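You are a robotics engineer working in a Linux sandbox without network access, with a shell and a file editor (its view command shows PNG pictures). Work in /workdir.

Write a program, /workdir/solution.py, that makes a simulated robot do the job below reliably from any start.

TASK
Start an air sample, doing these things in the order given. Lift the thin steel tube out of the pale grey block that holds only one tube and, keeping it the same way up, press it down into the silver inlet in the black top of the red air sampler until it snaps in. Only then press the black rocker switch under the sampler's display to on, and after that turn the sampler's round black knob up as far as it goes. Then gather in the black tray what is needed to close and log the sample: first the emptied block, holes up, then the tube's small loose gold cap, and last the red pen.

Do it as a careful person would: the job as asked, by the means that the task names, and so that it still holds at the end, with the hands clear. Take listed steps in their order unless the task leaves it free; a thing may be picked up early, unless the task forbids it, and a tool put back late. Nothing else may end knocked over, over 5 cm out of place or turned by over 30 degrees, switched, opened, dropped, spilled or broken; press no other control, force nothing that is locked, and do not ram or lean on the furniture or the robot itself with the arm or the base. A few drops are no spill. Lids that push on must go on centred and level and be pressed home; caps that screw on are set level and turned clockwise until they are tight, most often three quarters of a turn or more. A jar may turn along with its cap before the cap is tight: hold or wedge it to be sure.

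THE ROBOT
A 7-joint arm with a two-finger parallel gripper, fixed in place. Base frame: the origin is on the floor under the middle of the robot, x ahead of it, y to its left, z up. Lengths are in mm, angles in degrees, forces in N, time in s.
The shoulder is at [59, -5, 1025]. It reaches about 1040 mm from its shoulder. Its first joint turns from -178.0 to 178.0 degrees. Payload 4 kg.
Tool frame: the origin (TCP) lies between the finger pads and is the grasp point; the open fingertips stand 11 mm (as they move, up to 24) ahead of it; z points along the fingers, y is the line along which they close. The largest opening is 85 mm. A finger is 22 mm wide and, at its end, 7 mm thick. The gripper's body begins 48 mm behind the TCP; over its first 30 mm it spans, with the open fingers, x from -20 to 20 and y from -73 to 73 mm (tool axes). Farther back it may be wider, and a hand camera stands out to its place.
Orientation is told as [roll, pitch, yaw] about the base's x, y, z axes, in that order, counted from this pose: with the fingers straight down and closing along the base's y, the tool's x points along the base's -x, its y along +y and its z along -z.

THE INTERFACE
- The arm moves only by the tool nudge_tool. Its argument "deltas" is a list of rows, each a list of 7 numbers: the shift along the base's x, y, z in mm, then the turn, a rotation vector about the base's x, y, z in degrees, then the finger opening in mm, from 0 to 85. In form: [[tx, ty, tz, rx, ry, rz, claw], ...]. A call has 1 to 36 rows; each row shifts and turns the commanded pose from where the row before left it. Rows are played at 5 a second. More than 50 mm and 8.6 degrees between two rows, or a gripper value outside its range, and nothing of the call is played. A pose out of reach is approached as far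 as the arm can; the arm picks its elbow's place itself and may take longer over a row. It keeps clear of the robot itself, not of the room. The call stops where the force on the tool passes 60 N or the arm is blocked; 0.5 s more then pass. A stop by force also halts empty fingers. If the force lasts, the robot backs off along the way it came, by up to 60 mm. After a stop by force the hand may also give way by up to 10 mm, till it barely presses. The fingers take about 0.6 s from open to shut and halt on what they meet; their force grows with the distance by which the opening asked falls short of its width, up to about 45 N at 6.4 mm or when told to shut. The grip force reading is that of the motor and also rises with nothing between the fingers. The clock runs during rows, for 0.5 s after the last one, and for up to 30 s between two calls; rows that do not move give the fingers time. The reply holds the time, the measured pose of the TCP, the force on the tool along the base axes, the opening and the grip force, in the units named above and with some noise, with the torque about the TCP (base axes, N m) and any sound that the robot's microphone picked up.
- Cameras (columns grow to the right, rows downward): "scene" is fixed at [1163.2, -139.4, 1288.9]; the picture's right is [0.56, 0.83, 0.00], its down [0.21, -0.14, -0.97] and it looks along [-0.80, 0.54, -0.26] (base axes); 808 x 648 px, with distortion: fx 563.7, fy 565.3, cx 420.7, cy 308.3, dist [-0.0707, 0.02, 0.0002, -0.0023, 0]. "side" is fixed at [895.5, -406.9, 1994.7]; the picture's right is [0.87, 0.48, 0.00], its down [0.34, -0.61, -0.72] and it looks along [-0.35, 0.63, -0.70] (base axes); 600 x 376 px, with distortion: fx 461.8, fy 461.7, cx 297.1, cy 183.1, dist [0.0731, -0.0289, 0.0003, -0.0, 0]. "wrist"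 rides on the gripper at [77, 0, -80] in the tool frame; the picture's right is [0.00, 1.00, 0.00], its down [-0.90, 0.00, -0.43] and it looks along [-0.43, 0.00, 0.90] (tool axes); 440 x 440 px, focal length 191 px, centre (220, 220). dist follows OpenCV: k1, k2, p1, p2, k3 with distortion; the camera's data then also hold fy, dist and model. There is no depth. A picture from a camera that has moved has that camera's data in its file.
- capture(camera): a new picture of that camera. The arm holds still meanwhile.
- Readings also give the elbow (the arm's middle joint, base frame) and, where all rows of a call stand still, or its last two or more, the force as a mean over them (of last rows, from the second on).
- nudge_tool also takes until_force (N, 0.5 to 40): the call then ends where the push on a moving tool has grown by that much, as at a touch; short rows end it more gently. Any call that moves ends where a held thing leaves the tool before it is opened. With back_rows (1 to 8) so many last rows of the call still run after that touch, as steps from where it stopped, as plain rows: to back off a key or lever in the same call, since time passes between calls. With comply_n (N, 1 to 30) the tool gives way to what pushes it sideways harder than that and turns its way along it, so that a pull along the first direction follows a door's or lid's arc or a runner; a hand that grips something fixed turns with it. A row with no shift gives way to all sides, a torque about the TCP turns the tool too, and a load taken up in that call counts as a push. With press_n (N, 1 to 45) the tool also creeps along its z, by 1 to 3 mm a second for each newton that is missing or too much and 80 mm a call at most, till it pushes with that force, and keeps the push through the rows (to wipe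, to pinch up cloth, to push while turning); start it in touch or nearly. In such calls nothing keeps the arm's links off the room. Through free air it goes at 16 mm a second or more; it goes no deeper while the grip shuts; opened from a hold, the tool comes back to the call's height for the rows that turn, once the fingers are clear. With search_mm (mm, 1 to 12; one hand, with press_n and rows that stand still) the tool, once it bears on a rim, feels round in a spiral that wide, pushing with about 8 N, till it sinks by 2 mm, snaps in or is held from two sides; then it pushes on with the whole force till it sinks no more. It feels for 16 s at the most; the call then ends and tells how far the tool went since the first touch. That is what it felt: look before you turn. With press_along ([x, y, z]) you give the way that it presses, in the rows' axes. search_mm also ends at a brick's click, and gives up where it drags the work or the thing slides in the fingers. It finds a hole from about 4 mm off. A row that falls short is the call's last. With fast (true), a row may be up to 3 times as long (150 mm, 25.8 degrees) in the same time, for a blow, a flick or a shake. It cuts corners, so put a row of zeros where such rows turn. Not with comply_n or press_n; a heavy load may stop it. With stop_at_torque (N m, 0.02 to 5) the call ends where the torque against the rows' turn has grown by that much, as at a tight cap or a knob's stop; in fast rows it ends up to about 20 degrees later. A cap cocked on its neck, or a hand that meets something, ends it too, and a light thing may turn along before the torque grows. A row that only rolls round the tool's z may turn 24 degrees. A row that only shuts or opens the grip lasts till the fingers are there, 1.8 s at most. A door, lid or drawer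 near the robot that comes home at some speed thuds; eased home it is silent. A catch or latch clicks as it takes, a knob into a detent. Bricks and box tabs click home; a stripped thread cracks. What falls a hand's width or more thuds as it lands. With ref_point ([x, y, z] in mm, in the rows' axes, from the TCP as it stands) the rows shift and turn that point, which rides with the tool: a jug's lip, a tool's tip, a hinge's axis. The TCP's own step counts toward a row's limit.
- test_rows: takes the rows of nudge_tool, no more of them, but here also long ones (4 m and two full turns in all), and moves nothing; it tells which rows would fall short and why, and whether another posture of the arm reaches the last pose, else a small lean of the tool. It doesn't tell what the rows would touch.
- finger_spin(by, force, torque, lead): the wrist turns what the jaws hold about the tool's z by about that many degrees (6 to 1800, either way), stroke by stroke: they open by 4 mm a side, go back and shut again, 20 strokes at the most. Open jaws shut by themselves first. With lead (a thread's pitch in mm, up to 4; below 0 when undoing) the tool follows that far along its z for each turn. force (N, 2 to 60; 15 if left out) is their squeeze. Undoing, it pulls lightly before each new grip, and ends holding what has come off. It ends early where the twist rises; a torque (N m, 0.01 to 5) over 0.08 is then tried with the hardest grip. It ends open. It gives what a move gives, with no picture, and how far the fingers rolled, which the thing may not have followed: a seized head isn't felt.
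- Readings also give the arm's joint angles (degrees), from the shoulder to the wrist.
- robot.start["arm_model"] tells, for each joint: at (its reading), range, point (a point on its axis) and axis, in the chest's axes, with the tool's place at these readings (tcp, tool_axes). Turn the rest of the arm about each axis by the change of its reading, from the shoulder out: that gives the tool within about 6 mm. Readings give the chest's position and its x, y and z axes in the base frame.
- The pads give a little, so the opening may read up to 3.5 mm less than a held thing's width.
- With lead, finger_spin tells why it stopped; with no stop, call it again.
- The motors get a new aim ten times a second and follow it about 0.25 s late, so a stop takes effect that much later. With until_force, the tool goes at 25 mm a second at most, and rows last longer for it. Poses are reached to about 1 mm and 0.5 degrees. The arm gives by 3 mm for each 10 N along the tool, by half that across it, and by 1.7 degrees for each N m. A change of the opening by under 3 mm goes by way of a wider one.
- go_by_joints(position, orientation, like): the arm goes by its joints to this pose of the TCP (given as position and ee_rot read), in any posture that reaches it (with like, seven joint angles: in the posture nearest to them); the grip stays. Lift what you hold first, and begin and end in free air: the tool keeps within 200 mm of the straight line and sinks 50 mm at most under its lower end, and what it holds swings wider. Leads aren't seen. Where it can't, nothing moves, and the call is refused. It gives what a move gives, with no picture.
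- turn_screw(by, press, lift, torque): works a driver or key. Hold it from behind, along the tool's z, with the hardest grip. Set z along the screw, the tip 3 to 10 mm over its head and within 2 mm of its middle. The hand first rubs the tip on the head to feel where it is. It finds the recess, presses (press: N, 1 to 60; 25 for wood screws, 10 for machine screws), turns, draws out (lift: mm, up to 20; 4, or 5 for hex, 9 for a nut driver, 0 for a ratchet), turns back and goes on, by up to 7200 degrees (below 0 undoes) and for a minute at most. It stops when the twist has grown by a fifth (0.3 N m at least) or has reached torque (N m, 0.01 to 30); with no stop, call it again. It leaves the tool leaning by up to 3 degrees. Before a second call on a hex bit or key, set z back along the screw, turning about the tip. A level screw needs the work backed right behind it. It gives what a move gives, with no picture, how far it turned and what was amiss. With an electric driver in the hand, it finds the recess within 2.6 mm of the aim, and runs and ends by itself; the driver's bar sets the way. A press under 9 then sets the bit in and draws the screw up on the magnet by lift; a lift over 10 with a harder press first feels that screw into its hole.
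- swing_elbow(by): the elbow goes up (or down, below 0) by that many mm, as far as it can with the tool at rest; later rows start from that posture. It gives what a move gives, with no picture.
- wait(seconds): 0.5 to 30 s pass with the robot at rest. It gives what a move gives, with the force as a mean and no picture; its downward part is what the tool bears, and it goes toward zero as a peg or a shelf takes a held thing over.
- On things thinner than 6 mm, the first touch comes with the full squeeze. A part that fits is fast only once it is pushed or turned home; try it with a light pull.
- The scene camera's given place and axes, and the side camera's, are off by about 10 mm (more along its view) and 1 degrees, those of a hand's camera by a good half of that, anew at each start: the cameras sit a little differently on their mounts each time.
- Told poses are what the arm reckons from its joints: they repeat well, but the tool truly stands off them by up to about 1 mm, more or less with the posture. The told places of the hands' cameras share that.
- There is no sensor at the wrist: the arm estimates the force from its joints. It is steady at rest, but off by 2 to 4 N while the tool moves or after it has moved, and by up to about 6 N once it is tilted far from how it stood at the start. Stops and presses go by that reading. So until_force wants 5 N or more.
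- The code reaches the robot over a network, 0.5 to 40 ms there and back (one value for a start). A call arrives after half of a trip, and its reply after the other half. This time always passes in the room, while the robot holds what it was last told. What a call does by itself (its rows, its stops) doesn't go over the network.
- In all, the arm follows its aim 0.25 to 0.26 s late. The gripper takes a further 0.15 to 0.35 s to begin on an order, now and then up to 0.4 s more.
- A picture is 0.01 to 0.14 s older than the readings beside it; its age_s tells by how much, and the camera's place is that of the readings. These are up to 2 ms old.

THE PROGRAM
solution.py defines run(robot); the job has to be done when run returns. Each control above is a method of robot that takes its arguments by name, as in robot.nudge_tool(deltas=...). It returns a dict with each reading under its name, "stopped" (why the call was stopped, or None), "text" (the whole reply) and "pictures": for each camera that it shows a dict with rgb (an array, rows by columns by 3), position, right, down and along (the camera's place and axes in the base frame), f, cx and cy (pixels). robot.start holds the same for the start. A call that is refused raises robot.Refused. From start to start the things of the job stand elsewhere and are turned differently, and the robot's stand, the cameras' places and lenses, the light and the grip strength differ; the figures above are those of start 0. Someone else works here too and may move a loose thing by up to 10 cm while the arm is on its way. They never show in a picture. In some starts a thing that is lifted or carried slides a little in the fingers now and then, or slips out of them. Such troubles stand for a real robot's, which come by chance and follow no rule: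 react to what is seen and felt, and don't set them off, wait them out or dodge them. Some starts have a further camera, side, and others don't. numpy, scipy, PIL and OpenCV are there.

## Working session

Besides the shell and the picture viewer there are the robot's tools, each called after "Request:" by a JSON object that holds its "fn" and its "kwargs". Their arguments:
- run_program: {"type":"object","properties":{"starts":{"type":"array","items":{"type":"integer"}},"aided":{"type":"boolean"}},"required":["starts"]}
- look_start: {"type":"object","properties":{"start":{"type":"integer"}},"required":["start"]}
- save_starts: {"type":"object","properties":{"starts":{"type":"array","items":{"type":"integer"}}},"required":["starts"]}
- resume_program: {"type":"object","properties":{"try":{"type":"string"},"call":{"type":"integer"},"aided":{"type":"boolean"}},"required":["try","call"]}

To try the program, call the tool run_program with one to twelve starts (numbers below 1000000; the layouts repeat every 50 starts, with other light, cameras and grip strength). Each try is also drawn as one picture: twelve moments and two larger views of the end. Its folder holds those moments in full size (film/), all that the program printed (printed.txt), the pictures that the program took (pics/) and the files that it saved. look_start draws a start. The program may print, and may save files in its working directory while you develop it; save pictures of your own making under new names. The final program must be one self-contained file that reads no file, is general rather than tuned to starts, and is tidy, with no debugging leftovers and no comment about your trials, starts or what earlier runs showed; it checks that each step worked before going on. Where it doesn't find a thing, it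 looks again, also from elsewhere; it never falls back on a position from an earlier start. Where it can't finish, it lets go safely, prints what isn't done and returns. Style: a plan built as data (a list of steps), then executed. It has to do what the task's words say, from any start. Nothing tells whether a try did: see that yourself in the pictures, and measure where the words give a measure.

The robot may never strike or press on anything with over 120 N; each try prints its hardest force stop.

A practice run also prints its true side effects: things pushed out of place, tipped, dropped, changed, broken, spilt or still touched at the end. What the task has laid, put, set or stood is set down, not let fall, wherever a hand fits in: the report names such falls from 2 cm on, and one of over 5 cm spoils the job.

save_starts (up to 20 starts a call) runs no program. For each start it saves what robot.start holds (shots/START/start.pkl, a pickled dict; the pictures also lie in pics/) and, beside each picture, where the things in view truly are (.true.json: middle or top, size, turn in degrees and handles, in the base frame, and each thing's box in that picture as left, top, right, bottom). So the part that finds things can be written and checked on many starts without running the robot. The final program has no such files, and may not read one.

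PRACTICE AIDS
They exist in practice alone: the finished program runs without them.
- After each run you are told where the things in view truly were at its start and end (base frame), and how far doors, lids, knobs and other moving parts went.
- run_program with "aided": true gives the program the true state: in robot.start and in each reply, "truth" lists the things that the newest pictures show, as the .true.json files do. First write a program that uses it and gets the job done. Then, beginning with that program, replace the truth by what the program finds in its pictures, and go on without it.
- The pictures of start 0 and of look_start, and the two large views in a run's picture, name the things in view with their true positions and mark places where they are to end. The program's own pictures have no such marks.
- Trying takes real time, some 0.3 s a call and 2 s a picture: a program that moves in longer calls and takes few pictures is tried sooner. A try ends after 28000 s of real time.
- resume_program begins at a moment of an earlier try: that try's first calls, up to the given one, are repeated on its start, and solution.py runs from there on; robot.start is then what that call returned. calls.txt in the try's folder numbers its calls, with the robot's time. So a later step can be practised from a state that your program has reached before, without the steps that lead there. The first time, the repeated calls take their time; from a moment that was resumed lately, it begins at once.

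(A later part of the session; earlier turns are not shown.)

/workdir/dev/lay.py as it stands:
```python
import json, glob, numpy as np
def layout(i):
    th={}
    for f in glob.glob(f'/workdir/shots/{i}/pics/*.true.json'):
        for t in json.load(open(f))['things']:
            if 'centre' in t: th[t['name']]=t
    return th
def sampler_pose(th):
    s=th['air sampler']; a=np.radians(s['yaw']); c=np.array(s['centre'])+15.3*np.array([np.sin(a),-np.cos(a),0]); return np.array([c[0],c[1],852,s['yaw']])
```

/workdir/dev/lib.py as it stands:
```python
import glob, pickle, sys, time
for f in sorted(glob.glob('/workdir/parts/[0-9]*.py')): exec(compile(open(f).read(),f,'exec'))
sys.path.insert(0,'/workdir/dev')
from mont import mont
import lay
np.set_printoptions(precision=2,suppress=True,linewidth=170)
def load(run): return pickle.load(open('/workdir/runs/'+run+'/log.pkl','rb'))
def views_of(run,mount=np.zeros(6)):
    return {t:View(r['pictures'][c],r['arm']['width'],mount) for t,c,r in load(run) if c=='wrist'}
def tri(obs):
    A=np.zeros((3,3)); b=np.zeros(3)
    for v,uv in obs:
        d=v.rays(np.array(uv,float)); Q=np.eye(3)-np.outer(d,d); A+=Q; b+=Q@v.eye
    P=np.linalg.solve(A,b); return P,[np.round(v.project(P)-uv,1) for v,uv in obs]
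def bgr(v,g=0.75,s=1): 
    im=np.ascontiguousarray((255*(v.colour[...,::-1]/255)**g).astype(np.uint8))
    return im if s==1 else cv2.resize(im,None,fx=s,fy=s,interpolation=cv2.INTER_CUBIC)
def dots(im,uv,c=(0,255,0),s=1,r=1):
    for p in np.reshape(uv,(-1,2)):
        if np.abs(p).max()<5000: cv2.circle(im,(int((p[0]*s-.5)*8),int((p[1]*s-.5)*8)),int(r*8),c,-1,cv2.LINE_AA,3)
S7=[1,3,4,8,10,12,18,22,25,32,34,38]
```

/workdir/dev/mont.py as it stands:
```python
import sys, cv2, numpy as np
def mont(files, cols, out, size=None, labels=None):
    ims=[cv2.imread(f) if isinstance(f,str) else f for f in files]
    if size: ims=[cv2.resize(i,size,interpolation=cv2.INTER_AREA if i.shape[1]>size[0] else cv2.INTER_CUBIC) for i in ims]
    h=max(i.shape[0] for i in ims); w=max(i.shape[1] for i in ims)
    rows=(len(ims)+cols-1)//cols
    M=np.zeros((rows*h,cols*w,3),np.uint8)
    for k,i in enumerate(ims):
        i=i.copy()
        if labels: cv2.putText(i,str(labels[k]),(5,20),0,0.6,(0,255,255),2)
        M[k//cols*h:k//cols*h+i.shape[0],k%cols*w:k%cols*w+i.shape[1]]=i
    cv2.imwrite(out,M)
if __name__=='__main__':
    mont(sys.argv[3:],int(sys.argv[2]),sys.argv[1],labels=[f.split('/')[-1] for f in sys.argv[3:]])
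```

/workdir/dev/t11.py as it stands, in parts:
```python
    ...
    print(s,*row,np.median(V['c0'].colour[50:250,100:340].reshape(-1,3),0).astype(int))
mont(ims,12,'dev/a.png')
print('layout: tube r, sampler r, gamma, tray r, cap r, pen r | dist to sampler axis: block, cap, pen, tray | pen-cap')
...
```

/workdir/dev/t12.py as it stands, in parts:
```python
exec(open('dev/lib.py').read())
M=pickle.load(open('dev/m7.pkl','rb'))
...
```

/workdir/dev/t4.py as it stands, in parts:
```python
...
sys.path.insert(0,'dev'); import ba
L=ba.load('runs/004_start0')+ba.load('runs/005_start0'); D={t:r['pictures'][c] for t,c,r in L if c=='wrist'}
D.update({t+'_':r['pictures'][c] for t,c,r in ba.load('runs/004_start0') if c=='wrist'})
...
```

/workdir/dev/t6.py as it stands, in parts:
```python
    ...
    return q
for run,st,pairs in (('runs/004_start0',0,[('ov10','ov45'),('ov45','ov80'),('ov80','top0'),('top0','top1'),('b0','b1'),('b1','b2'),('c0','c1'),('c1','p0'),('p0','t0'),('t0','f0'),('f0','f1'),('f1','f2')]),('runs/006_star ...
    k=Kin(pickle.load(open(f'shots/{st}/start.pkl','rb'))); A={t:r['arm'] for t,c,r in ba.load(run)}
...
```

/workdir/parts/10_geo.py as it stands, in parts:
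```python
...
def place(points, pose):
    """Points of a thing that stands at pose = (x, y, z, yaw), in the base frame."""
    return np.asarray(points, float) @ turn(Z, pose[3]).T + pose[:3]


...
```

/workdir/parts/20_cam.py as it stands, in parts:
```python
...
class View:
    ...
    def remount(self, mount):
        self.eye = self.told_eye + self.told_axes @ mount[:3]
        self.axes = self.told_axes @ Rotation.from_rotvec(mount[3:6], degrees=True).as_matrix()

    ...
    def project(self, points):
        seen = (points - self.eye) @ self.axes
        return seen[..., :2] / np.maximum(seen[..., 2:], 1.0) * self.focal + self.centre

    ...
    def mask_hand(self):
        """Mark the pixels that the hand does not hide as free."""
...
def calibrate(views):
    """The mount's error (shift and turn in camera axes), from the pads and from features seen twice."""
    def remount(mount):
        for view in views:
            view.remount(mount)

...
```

```bash
cd /workdir && cat > dev/t14.py <<'E'
exec(open('dev/lib.py').read())
V=views_of('005_start0'); V.update({k+'_':v for k,v in views_of('004_start0').items()})
m=calibrate([v for k,v in V.items() if v.opening>84]); print(m)
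for v in V.values(): v.remount(m); v.mask_hand()
vs=[V[k] for k in ('ov10_','ov45_','ov80_','f0_','f1_','f2_','s0','k0','k3','k6')]
P,sh,n=fit(vs,SHAPES['sampler'],np.array([535.4,652.5,852,-21])); print(P,sh,n)
ims=[]
for k,y in (('f1_',-69.7),('f1_',-87),('f2_',-69.7),('s0',-69.7),('k0',-69.7),('k6',-87)):
    v=V[k]; xs=np.arange(-100,100,0.25); zs=np.arange(270,130,-0.25)
    G=np.stack(np.broadcast_arrays(xs[None],y,zs[:,None]),-1); uv=v.project(place(G,P)).astype(np.float32)-.5
    im=cv2.remap(bgr(v,0.6),uv[...,0],uv[...,1],cv2.INTER_CUBIC)
    for x in range(-100,100,20): cv2.line(im,((x+100)*4,0),((x+100)*4,15),(0,255,0)); cv2.putText(im,str(x),((x+100)*4,50),0,.4,(0,255,0))
    for z in range(130,270,20): cv2.line(im,(0,(270-z)*4),(15,(270-z)*4),(0,255,0)); cv2.putText(im,str(z),(18,(270-z)*4),0,.4,(0,255,0))
    ims.append(im)
mont(ims,2,'dev/a.png',labels=['f1','f1 -87','f2','s0','k0','k6 -87'])
pickle.dump((m,P),open('dev/s0.pkl','wb'))
E
python dev/t14.py; sed -n 38,200p runs/005_start0/printed.txt; sed -n 36,70p dev/e2.py
```

```text
[-5.35  0.26 -0.57 -0.15  0.13 -0.78]
[535.48 652.94 851.99 -21.26] 0.9548387096774194 148
pre 58.4 p [450.2, 570.5, 1040.8] F [1.7, -2.5, 1.6] T [-0.12, -0.04, 0.34] w 0.0 35.9 
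push 59.3 p [450.2, 571.5, 1041.5] F [-0.8, -5.0, 3.1] T [-0.25, 0.07, 0.11] w 0.0 34.6 
7.489096263127209 4.951635773416618
push 60.2 p [451.6, 573.9, 1040.0] F [0.6, -2.8, 2.0] T [-0.39, 0.04, 0.15] w 0.0 36.5 
     ['heard: click']
4.745541083688606 2.394594213632824
push 61.2 p [451.8, 576.2, 1041.0] F [0.1, -2.5, 2.7] T [-0.29, 0.08, -0.01] w 0.0 34.9 
2.528435637146597 2.295320835429453
push 62.1 p [451.8, 576.1, 1040.9] F [-1.8, -6.1, 3.3] T [-0.36, 0.12, 0.07] w 0.0 34.4 
2.621692446974027 6.338454784075829
push 63.0 p [451.7, 576.3, 1040.9] F [-4.9, -9.4, 3.0] T [-0.23, 0.03, 0.06] w 0.0 35.1 
2.4712782375750524 10.535011226309233
   TRUE sampler switch {'centre': [461.0, 600.0, 1027.0], 'now': 11.0}
   TRUE air sampler {'centre': [541.0, 667.0, 1025.0], 'tilt': 0, 'yaw': -21.0}
at knob 66.7 p [538.9, 550.8, 1032.1] F [-0.1, -0.7, 1.1] T [-0.24, 0.01, -0.2] w 60.5 0.1 
grip 68.2 p [538.7, 549.6, 1032.7] F [2.9, -1.6, 4.0] T [-0.49, 0.05, 0.51] w 34.0 44.6 
     ['mean force: [1.43, -1.22, 2.15]']
turn 69.4 p [541.2, 548.7, 1032.3] F [1.8, -1.2, 3.1] T [-0.24, 0.1, 0.03] w 34.0 44.4 
   TRUE flow knob {'centre': [544.0, 565.0, 1026.0], 'now': 22.8}
   TRUE air sampler {'centre': [541.0, 667.0, 1025.0], 'tilt': 0, 'yaw': -21.0}
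turn 70.6 p [543.3, 547.8, 1030.6] F [2.3, -2.0, 5.5] T [-0.42, 0.0, 0.37] w 34.0 45.0 
   TRUE flow knob {'centre': [544.0, 565.0, 1026.0], 'now': 45.3}
   TRUE air sampler {'centre': [541.0, 667.0, 1025.0], 'tilt': 0, 'yaw': -21.0}
turn 71.8 p [544.7, 547.3, 1028.6] F [3.4, -1.0, 4.6] T [-0.11, -0.06, 0.27] w 34.0 44.8 
   TRUE flow knob {'centre': [544.0, 565.0, 1026.0], 'now': 67.6}
   TRUE air sampler {'centre': [541.0, 667.0, 1025.0], 'tilt': 0, 'yaw': -21.0}
w 79.5 p [522.7, 492.5, 1027.2] F [1.9, -0.8, 2.2] T [-0.49, -0.05, 0.27] w 60.5 0.1 
     ['mean force: [1.99, -0.77, 1.96]']
    R = frame(-n - Z * 0.3, Z)
    a.move((K + W) / 2 + n * 120 + Z * 250, R, grip=0)
    a.move(W + n * 60, R); a.snap('s0')
    a.move(W + Z * 8 + n * 8 - R[:, 2] * 24 , R); a.show('pre')
    for k in range(8):
        a.take(robot.nudge_tool(deltas=[[*map(float, -n * 1), 0, 0, 0, 0]] * 2)); a.show('push'); print((a.p + R[:, 2] * 24 - W) @ n, np.array(a.rep['ft_force']) @ n)
        if np.array(a.rep['ft_force']) @ n > 8: break
    a.move(W + n * 60, R); a.snap('s1'); tell(a, 'sampler switch', 'air sampler')
    R = frame(-n - Z * 0.3, Z)
    a.move(K + n * 60, R, grip=60); a.snap('k0')
    g = K - n * 4 - R[:, 2] * 20
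    a.move(g, R); a.move(g, R); a.show('at knob'); a.hand(20, 2); a.show('grip'); a.snap('k1')
    for k in range(3):
        ref = K - a.p
        a.take(robot.nudge_tool(deltas=[[0, 0, 0, *map(float, -n * 7.5), 20]] * 3, ref_point=[float(x) for x in ref])); a.show('turn'); a.snap('k%d' % (k + 2)); tell(a, 'flow knob', 'air sampler')
    a.hand(60); a.move(a.p + n * 60); a.snap('k5'); a.take(robot.wait(seconds=5)); a.show('w'); a.snap('k6')
```

View /workdir/dev/a.png

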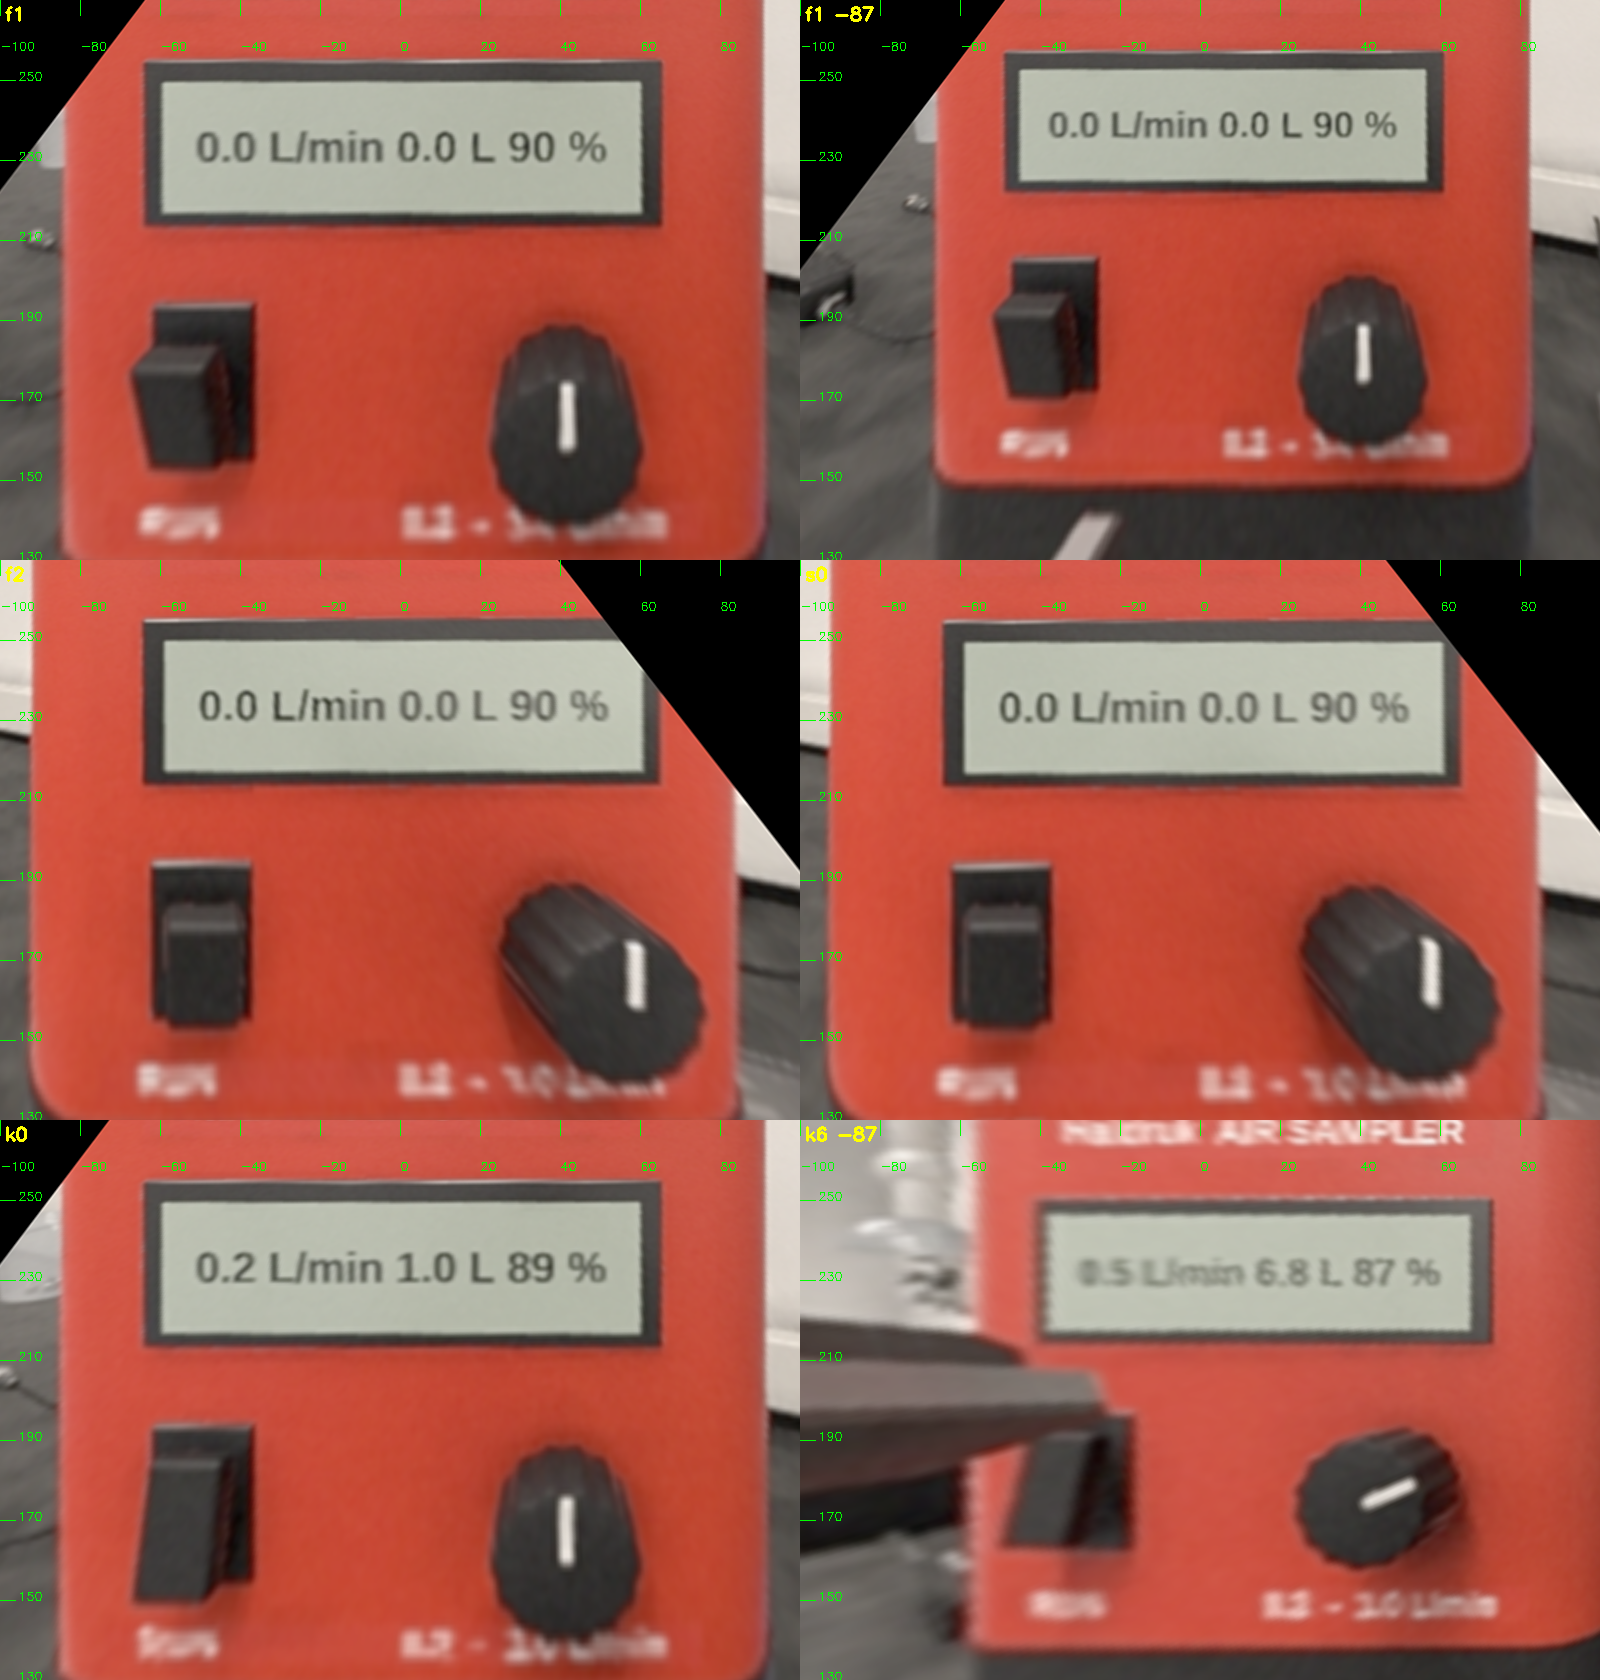

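```bash
cd /workdir && cat dev/kin.py && python - <<'E'
import pickle, numpy as np
for s in (0,25):
    d=pickle.load(open(f'/workdir/shots/{s}/start.pkl','rb')); print(d.keys()); print(d['arm_model'] if s==0 else '', d['chest position'], d['chest axes']); 
print(d['text'])
P=np.array([[*pickle.load(open(f'/workdir/shots/{s}/start.pkl','rb'))['position'],*pickle.load(open(f'/workdir/shots/{s}/start.pkl','rb'))['ee_rot'],*pickle.load(open(f'/workdir/shots/{s}/start.pkl','rb'))['joint angles']] for s in range(40)])
np.set_printoptions(suppress=True,linewidth=200,precision=0); print(P)
E
cat runs/007_start1/printed.txt | head -8; cat runs/007_start1/calls.txt | head -4
```

```text
import numpy as np, pickle
def skew(a): return np.array([[0,-a[2],a[1]],[a[2],0,-a[0]],[-a[1],a[0],0]])
class Kin:
    def __init__(s, start):
        m = start['arm_model']; c = np.array(start['chest position'])
        s.at = np.array(m['at']); s.lim = np.array(m['range'])
        s.pt = np.array(m['point']) + c; s.ax = np.array(m['axis']); s.ax /= np.linalg.norm(s.ax,axis=1)[:,None]
        s.tcp = np.array(m['tcp']) + c; s.R = np.array(m['tool_axes']).T
        s.K = [skew(a) for a in s.ax]
    def fk(s, q):
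        R = np.eye(3); t = np.zeros(3); P = []; A = []
        for i, a in enumerate(np.radians(np.asarray(q) - s.at)):
            P.append(R @ s.pt[i] + t); A.append(R @ s.ax[i])
            Ri = np.eye(3) + np.sin(a) * s.K[i] + (1 - np.cos(a)) * s.K[i] @ s.K[i]
            t = t + R @ (s.pt[i] - Ri @ s.pt[i]); R = R @ Ri
        return R @ s.tcp + t, R @ s.R, np.array(P), np.array(A)
if __name__=='__main__':
    for i in (0,3,25):
        st = pickle.load(open(f'shots/{i}/start.pkl','rb')); k = Kin(st)
        print(st['joint angles'], st['elbow'])
        p,R,P,A = k.fk(np.zeros(7)); print(np.round(p,1), np.round(R,3), np.round(P,1), np.round(A,3), sep='\n')
    print(k.fk([5.1, 3.3, -9.0, 58.7, 0.7, 117.7, -120.2])[0])
dict_keys(['stopped', 'text', 't', 'position', 'ee_rot', 'ft_force', 'torque', 'width', 'grasp_force', 'joint angles', 'elbow', 'chest position', 'chest axes', 'pictures', 'arm_model'])
{'at': [-6.63, -0.01, 1.52, 91.29, 0.01, 88.73, -171.86], 'range': [[-175.0, 175.0], [-126.0, 126.0], [-175.0, 175.0], [2.0, 145.0], [-175.0, 175.0], [-117.0, 117.0], [-175.0, 175.0]], 'point': [[60.0, 0.0, -128.4], [59.4, -5.3, 0.0], [58.6, -11.7, 210.4], [59.5, -5.4, 420.8], [266.7, -28.6, 416.1], [371.5, -43.4, 413.7], [371.5, -43.3, 246.3]], 'axis': [[0.0, 0.0, 1.0], [0.1155, 0.9933, 0.0], [0.0002, 0.0, -1.0], [0.1418, 0.9899, 0.0], [-0.9896, 0.1418, 0.0223], [0.1418, 0.9899, -0.0002], [0.0002, 0.0002, 1.0]], 'slides': [False, False, False, False, False, False, False], 'tcp': [371.5, -43.3, 104.2], 'tool_axes': [[-1.0, 0.0002, 0.0002], [0.0002, 1.0, -0.0002], [-0.0002, -0.0002, -1.0]]} [-0.0, -0.1, 1024.9] [[1.0, 0.0, 0.0], [0.0, 1.0, 0.0], [0.0, 0.0, 1.0]]
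dict_keys(['stopped', 'text', 't', 'position', 'ee_rot', 'ft_force', 'torque', 'width', 'grasp_force', 'joint angles', 'elbow', 'chest position', 'chest axes', 'pictures', 'arm_model'])
 [-0.0, 0.0, 1024.8] [[1.0, 0.0, 0.0], [0.0, 1.0, 0.0], [0.0, 0.0, 1.0]]
t: 0.0
position: [490.0, -97.2, 1129.1]
ee_rot: [-0.3, -0.2, 0.0]
ft_force: [0.0, 0.0, 0.0]
torque: [0.0, 0.0, 0.0]
width: 85.1
grasp_force: 0.2
joint angles: [5.4, 17.9, 27.2, 71.2, -7.9, 92.5, -159.7]
elbow: [192.0, 5.8, 1424.0]
chest position: [-0.0, 0.0, 1024.8]
chest axes: [[1.0, 0.0, 0.0], [0.0, 1.0, 0.0], [0.0, 0.0, 1.0]]
[[ 372.  -43. 1129.    0.    0.    0.   -7.    0.    2.   91.    0.   89. -172.]
 [ 374.  -12. 1129.    0.    0.    0.   68.   33.  118.   93.  -29.  102. -133.]
 [ 374.   -8. 1129.    0.   -0.    0.   69.   33.  118.   93.  -30.  102. -133.]
 [ 498.   24. 1130.    0.    0.    0.  -32.   27.  -60.   69.   23.   96.  157.]
 [ 372.  -39. 1129.    0.    0.    0.   -7.    0.    0.   91.    0.   89. -172.]
 [ 497.   26. 1130.    0.    0.    0.  -31.   27.  -60.   69.   23.   96.  157.]
 [ 374.  -29. 1129.    0.   -0.   -0.   68.   29.  115.   93.  -27.  100. -134.]
 [ 372.  -29. 1129.    0.    0.    0.   -7.    0.   -1.   91.    0.   89. -174.]
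 [ 372.   28. 1129.    0.   -0.    0.   74.   35.  120.   93.  -31.  104. -137.]
 [ 371.   33. 1129.   -0.    0.    0.  111.  -28.   70.   93.   26.   97.  139.]
 [ 372.   20. 1129.   -0.   -0.    0.  111.  -30.   68.   93.   28.   98.  139.]
 [ 373.    6. 1129.    0.    0.    0.  111.  -33.   67.   93.   31.  100.  138.]
 [ 372.  -35. 1129.    0.    0.    0.  -11.    0.   -4.   91.    0.   89. -173.]
 [ 374.   -3. 1129.    0.    0.    0.   81.   -7.   74.   93.    7.   89.  173.]
 [ 374.  -12. 1129.    0.    0.    0.  -72.   24. -101.   90.   24.   94.  153.]
 [ 372.   30. 1129.   -0.   -0.    0.  111.  -28.   69.   93.   27.   97.  139.]
 [ 374.   -3. 1130.    0.   -0.    0. -116.  -32.  -68.   90.  -30.  102. -135.]
 [ 499.   -4. 1130.    0.   -0.    0.  -36.   27.  -62.   69.   24.   96.  160.]
 [ 373.   11. 1129.    0.    0.    0.  112.  -33.   67.   93.   30.  100.  137.]
 [ 499.    5. 1130.    0.   -0.   -0.  -34.   27.  -61.   69.   24.   96.  159.]
 [ 498.   36. 1130.    0.   -0.    0.  -30.   27.  -60.   69.   23.   96.  156.]
 [ 373.    1. 1129.    0.    0.   -0. -111.  -26.  -73.   90.  -25.   97. -144.]
 [ 373.  -12. 1129.   -0.    0.    0.  -55.   47. -121.   90.   42.  112.  123.]
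 [ 374.   -8. 1130.    0.   -0.    0.   69.   33.  118.   93.  -30.  102. -133.]
 [ 374.   -1. 1129.    0.    0.   -0.   80.   -7.   74.   93.    7.   89.  173.]
 [ 490.  -97. 1129.   -0.   -0.    0.    5.   18.   27.   71.   -8.   92. -160.]
 [ 373.  -20. 1129.    0.    0.   -0.   69.   30.  116.   93.  -27.  100. -135.]
 [ 374.   -9. 1129.    0.   -0.    0. -113.  -27.  -72.   90.  -26.   98. -141.]
 [ 488. -103. 1129.    0.    0.    0.   -1.   18.   18.   71.   -6.   92. -161.]
 [ 374.   -5. 1129.   -0.   -0.    0. -112.  -27.  -72.   90.  -26.   98. -141.]
 [ 492.  -83. 1129.    0.    0.    0.    2.   18.   19.   71.   -6.   92. -164.]
 [ 373.    6. 1129.   -0.    0.    0.  111.  -33.   67.   93.   31.  100.  138.]
 [ 371.  -49. 1130.   -0.   -0.    0. -127.  -36.  -64.   90.  -33.  105. -122.]
 [ 373.   10. 1129.    0.    0.    0.  111.  -33.   67.   93.   30.  100.  137.]
 [ 488. -104. 1130.    0.    0.    0.    2.   18.   24.   71.   -7.   93. -160.]
 [ 374.  -15. 1130.    0.   -0.    0. -114.  -27.  -72.   90.  -26.   98. -140.]
 [ 372.  -35. 1129.    0.    0.    0.   -7.    0.   -0.   91.    0.   89. -173.]
 [ 490.  -92. 1129.    0.    0.    0.    6.   18.   26.   71.   -8.   93. -160.]
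 [ 490.  -87. 1128.   -0.    0.    0.    6.   18.   27.   71.   -8.   93. -161.]
 [ 370.  -55. 1129.   -0.    0.    0. -128.  -36.  -65.   90.  -33.  104. -121.]]
[ -4.4 -17.4   0.6  85.7   0.1  79.7  -0.1] 8.6
[ -4.4 -17.7   0.4  86.1   0.5  79.4  -0.2]
[ 10.9 -17.8 -12.2  85.4 -10.   80.5  10.1]
[ 62.9 -17.4  -3.8  85.5  -2.6  79.9   3.2]
[55.6 -1.2  1.9 98.4 -4.4 13.1  4.4]
[ 39.9  13.7  -7.5  85.2 -28.2  13.1  31.8]
[ 82.9  20.    3.8 120.4  11.1 -10.4 -11.3]
 28.5 p [156.7, 573.6, 978.9] F [0.4, 1.3, -0.6] T [0.02, -0.05, 0.24] w 85.1 0.0 
1 1.2 s nudge_tool
2 8.6 s go_by_joints
3 9.3 s nudge_tool
4 10.0 s nudge_tool
```

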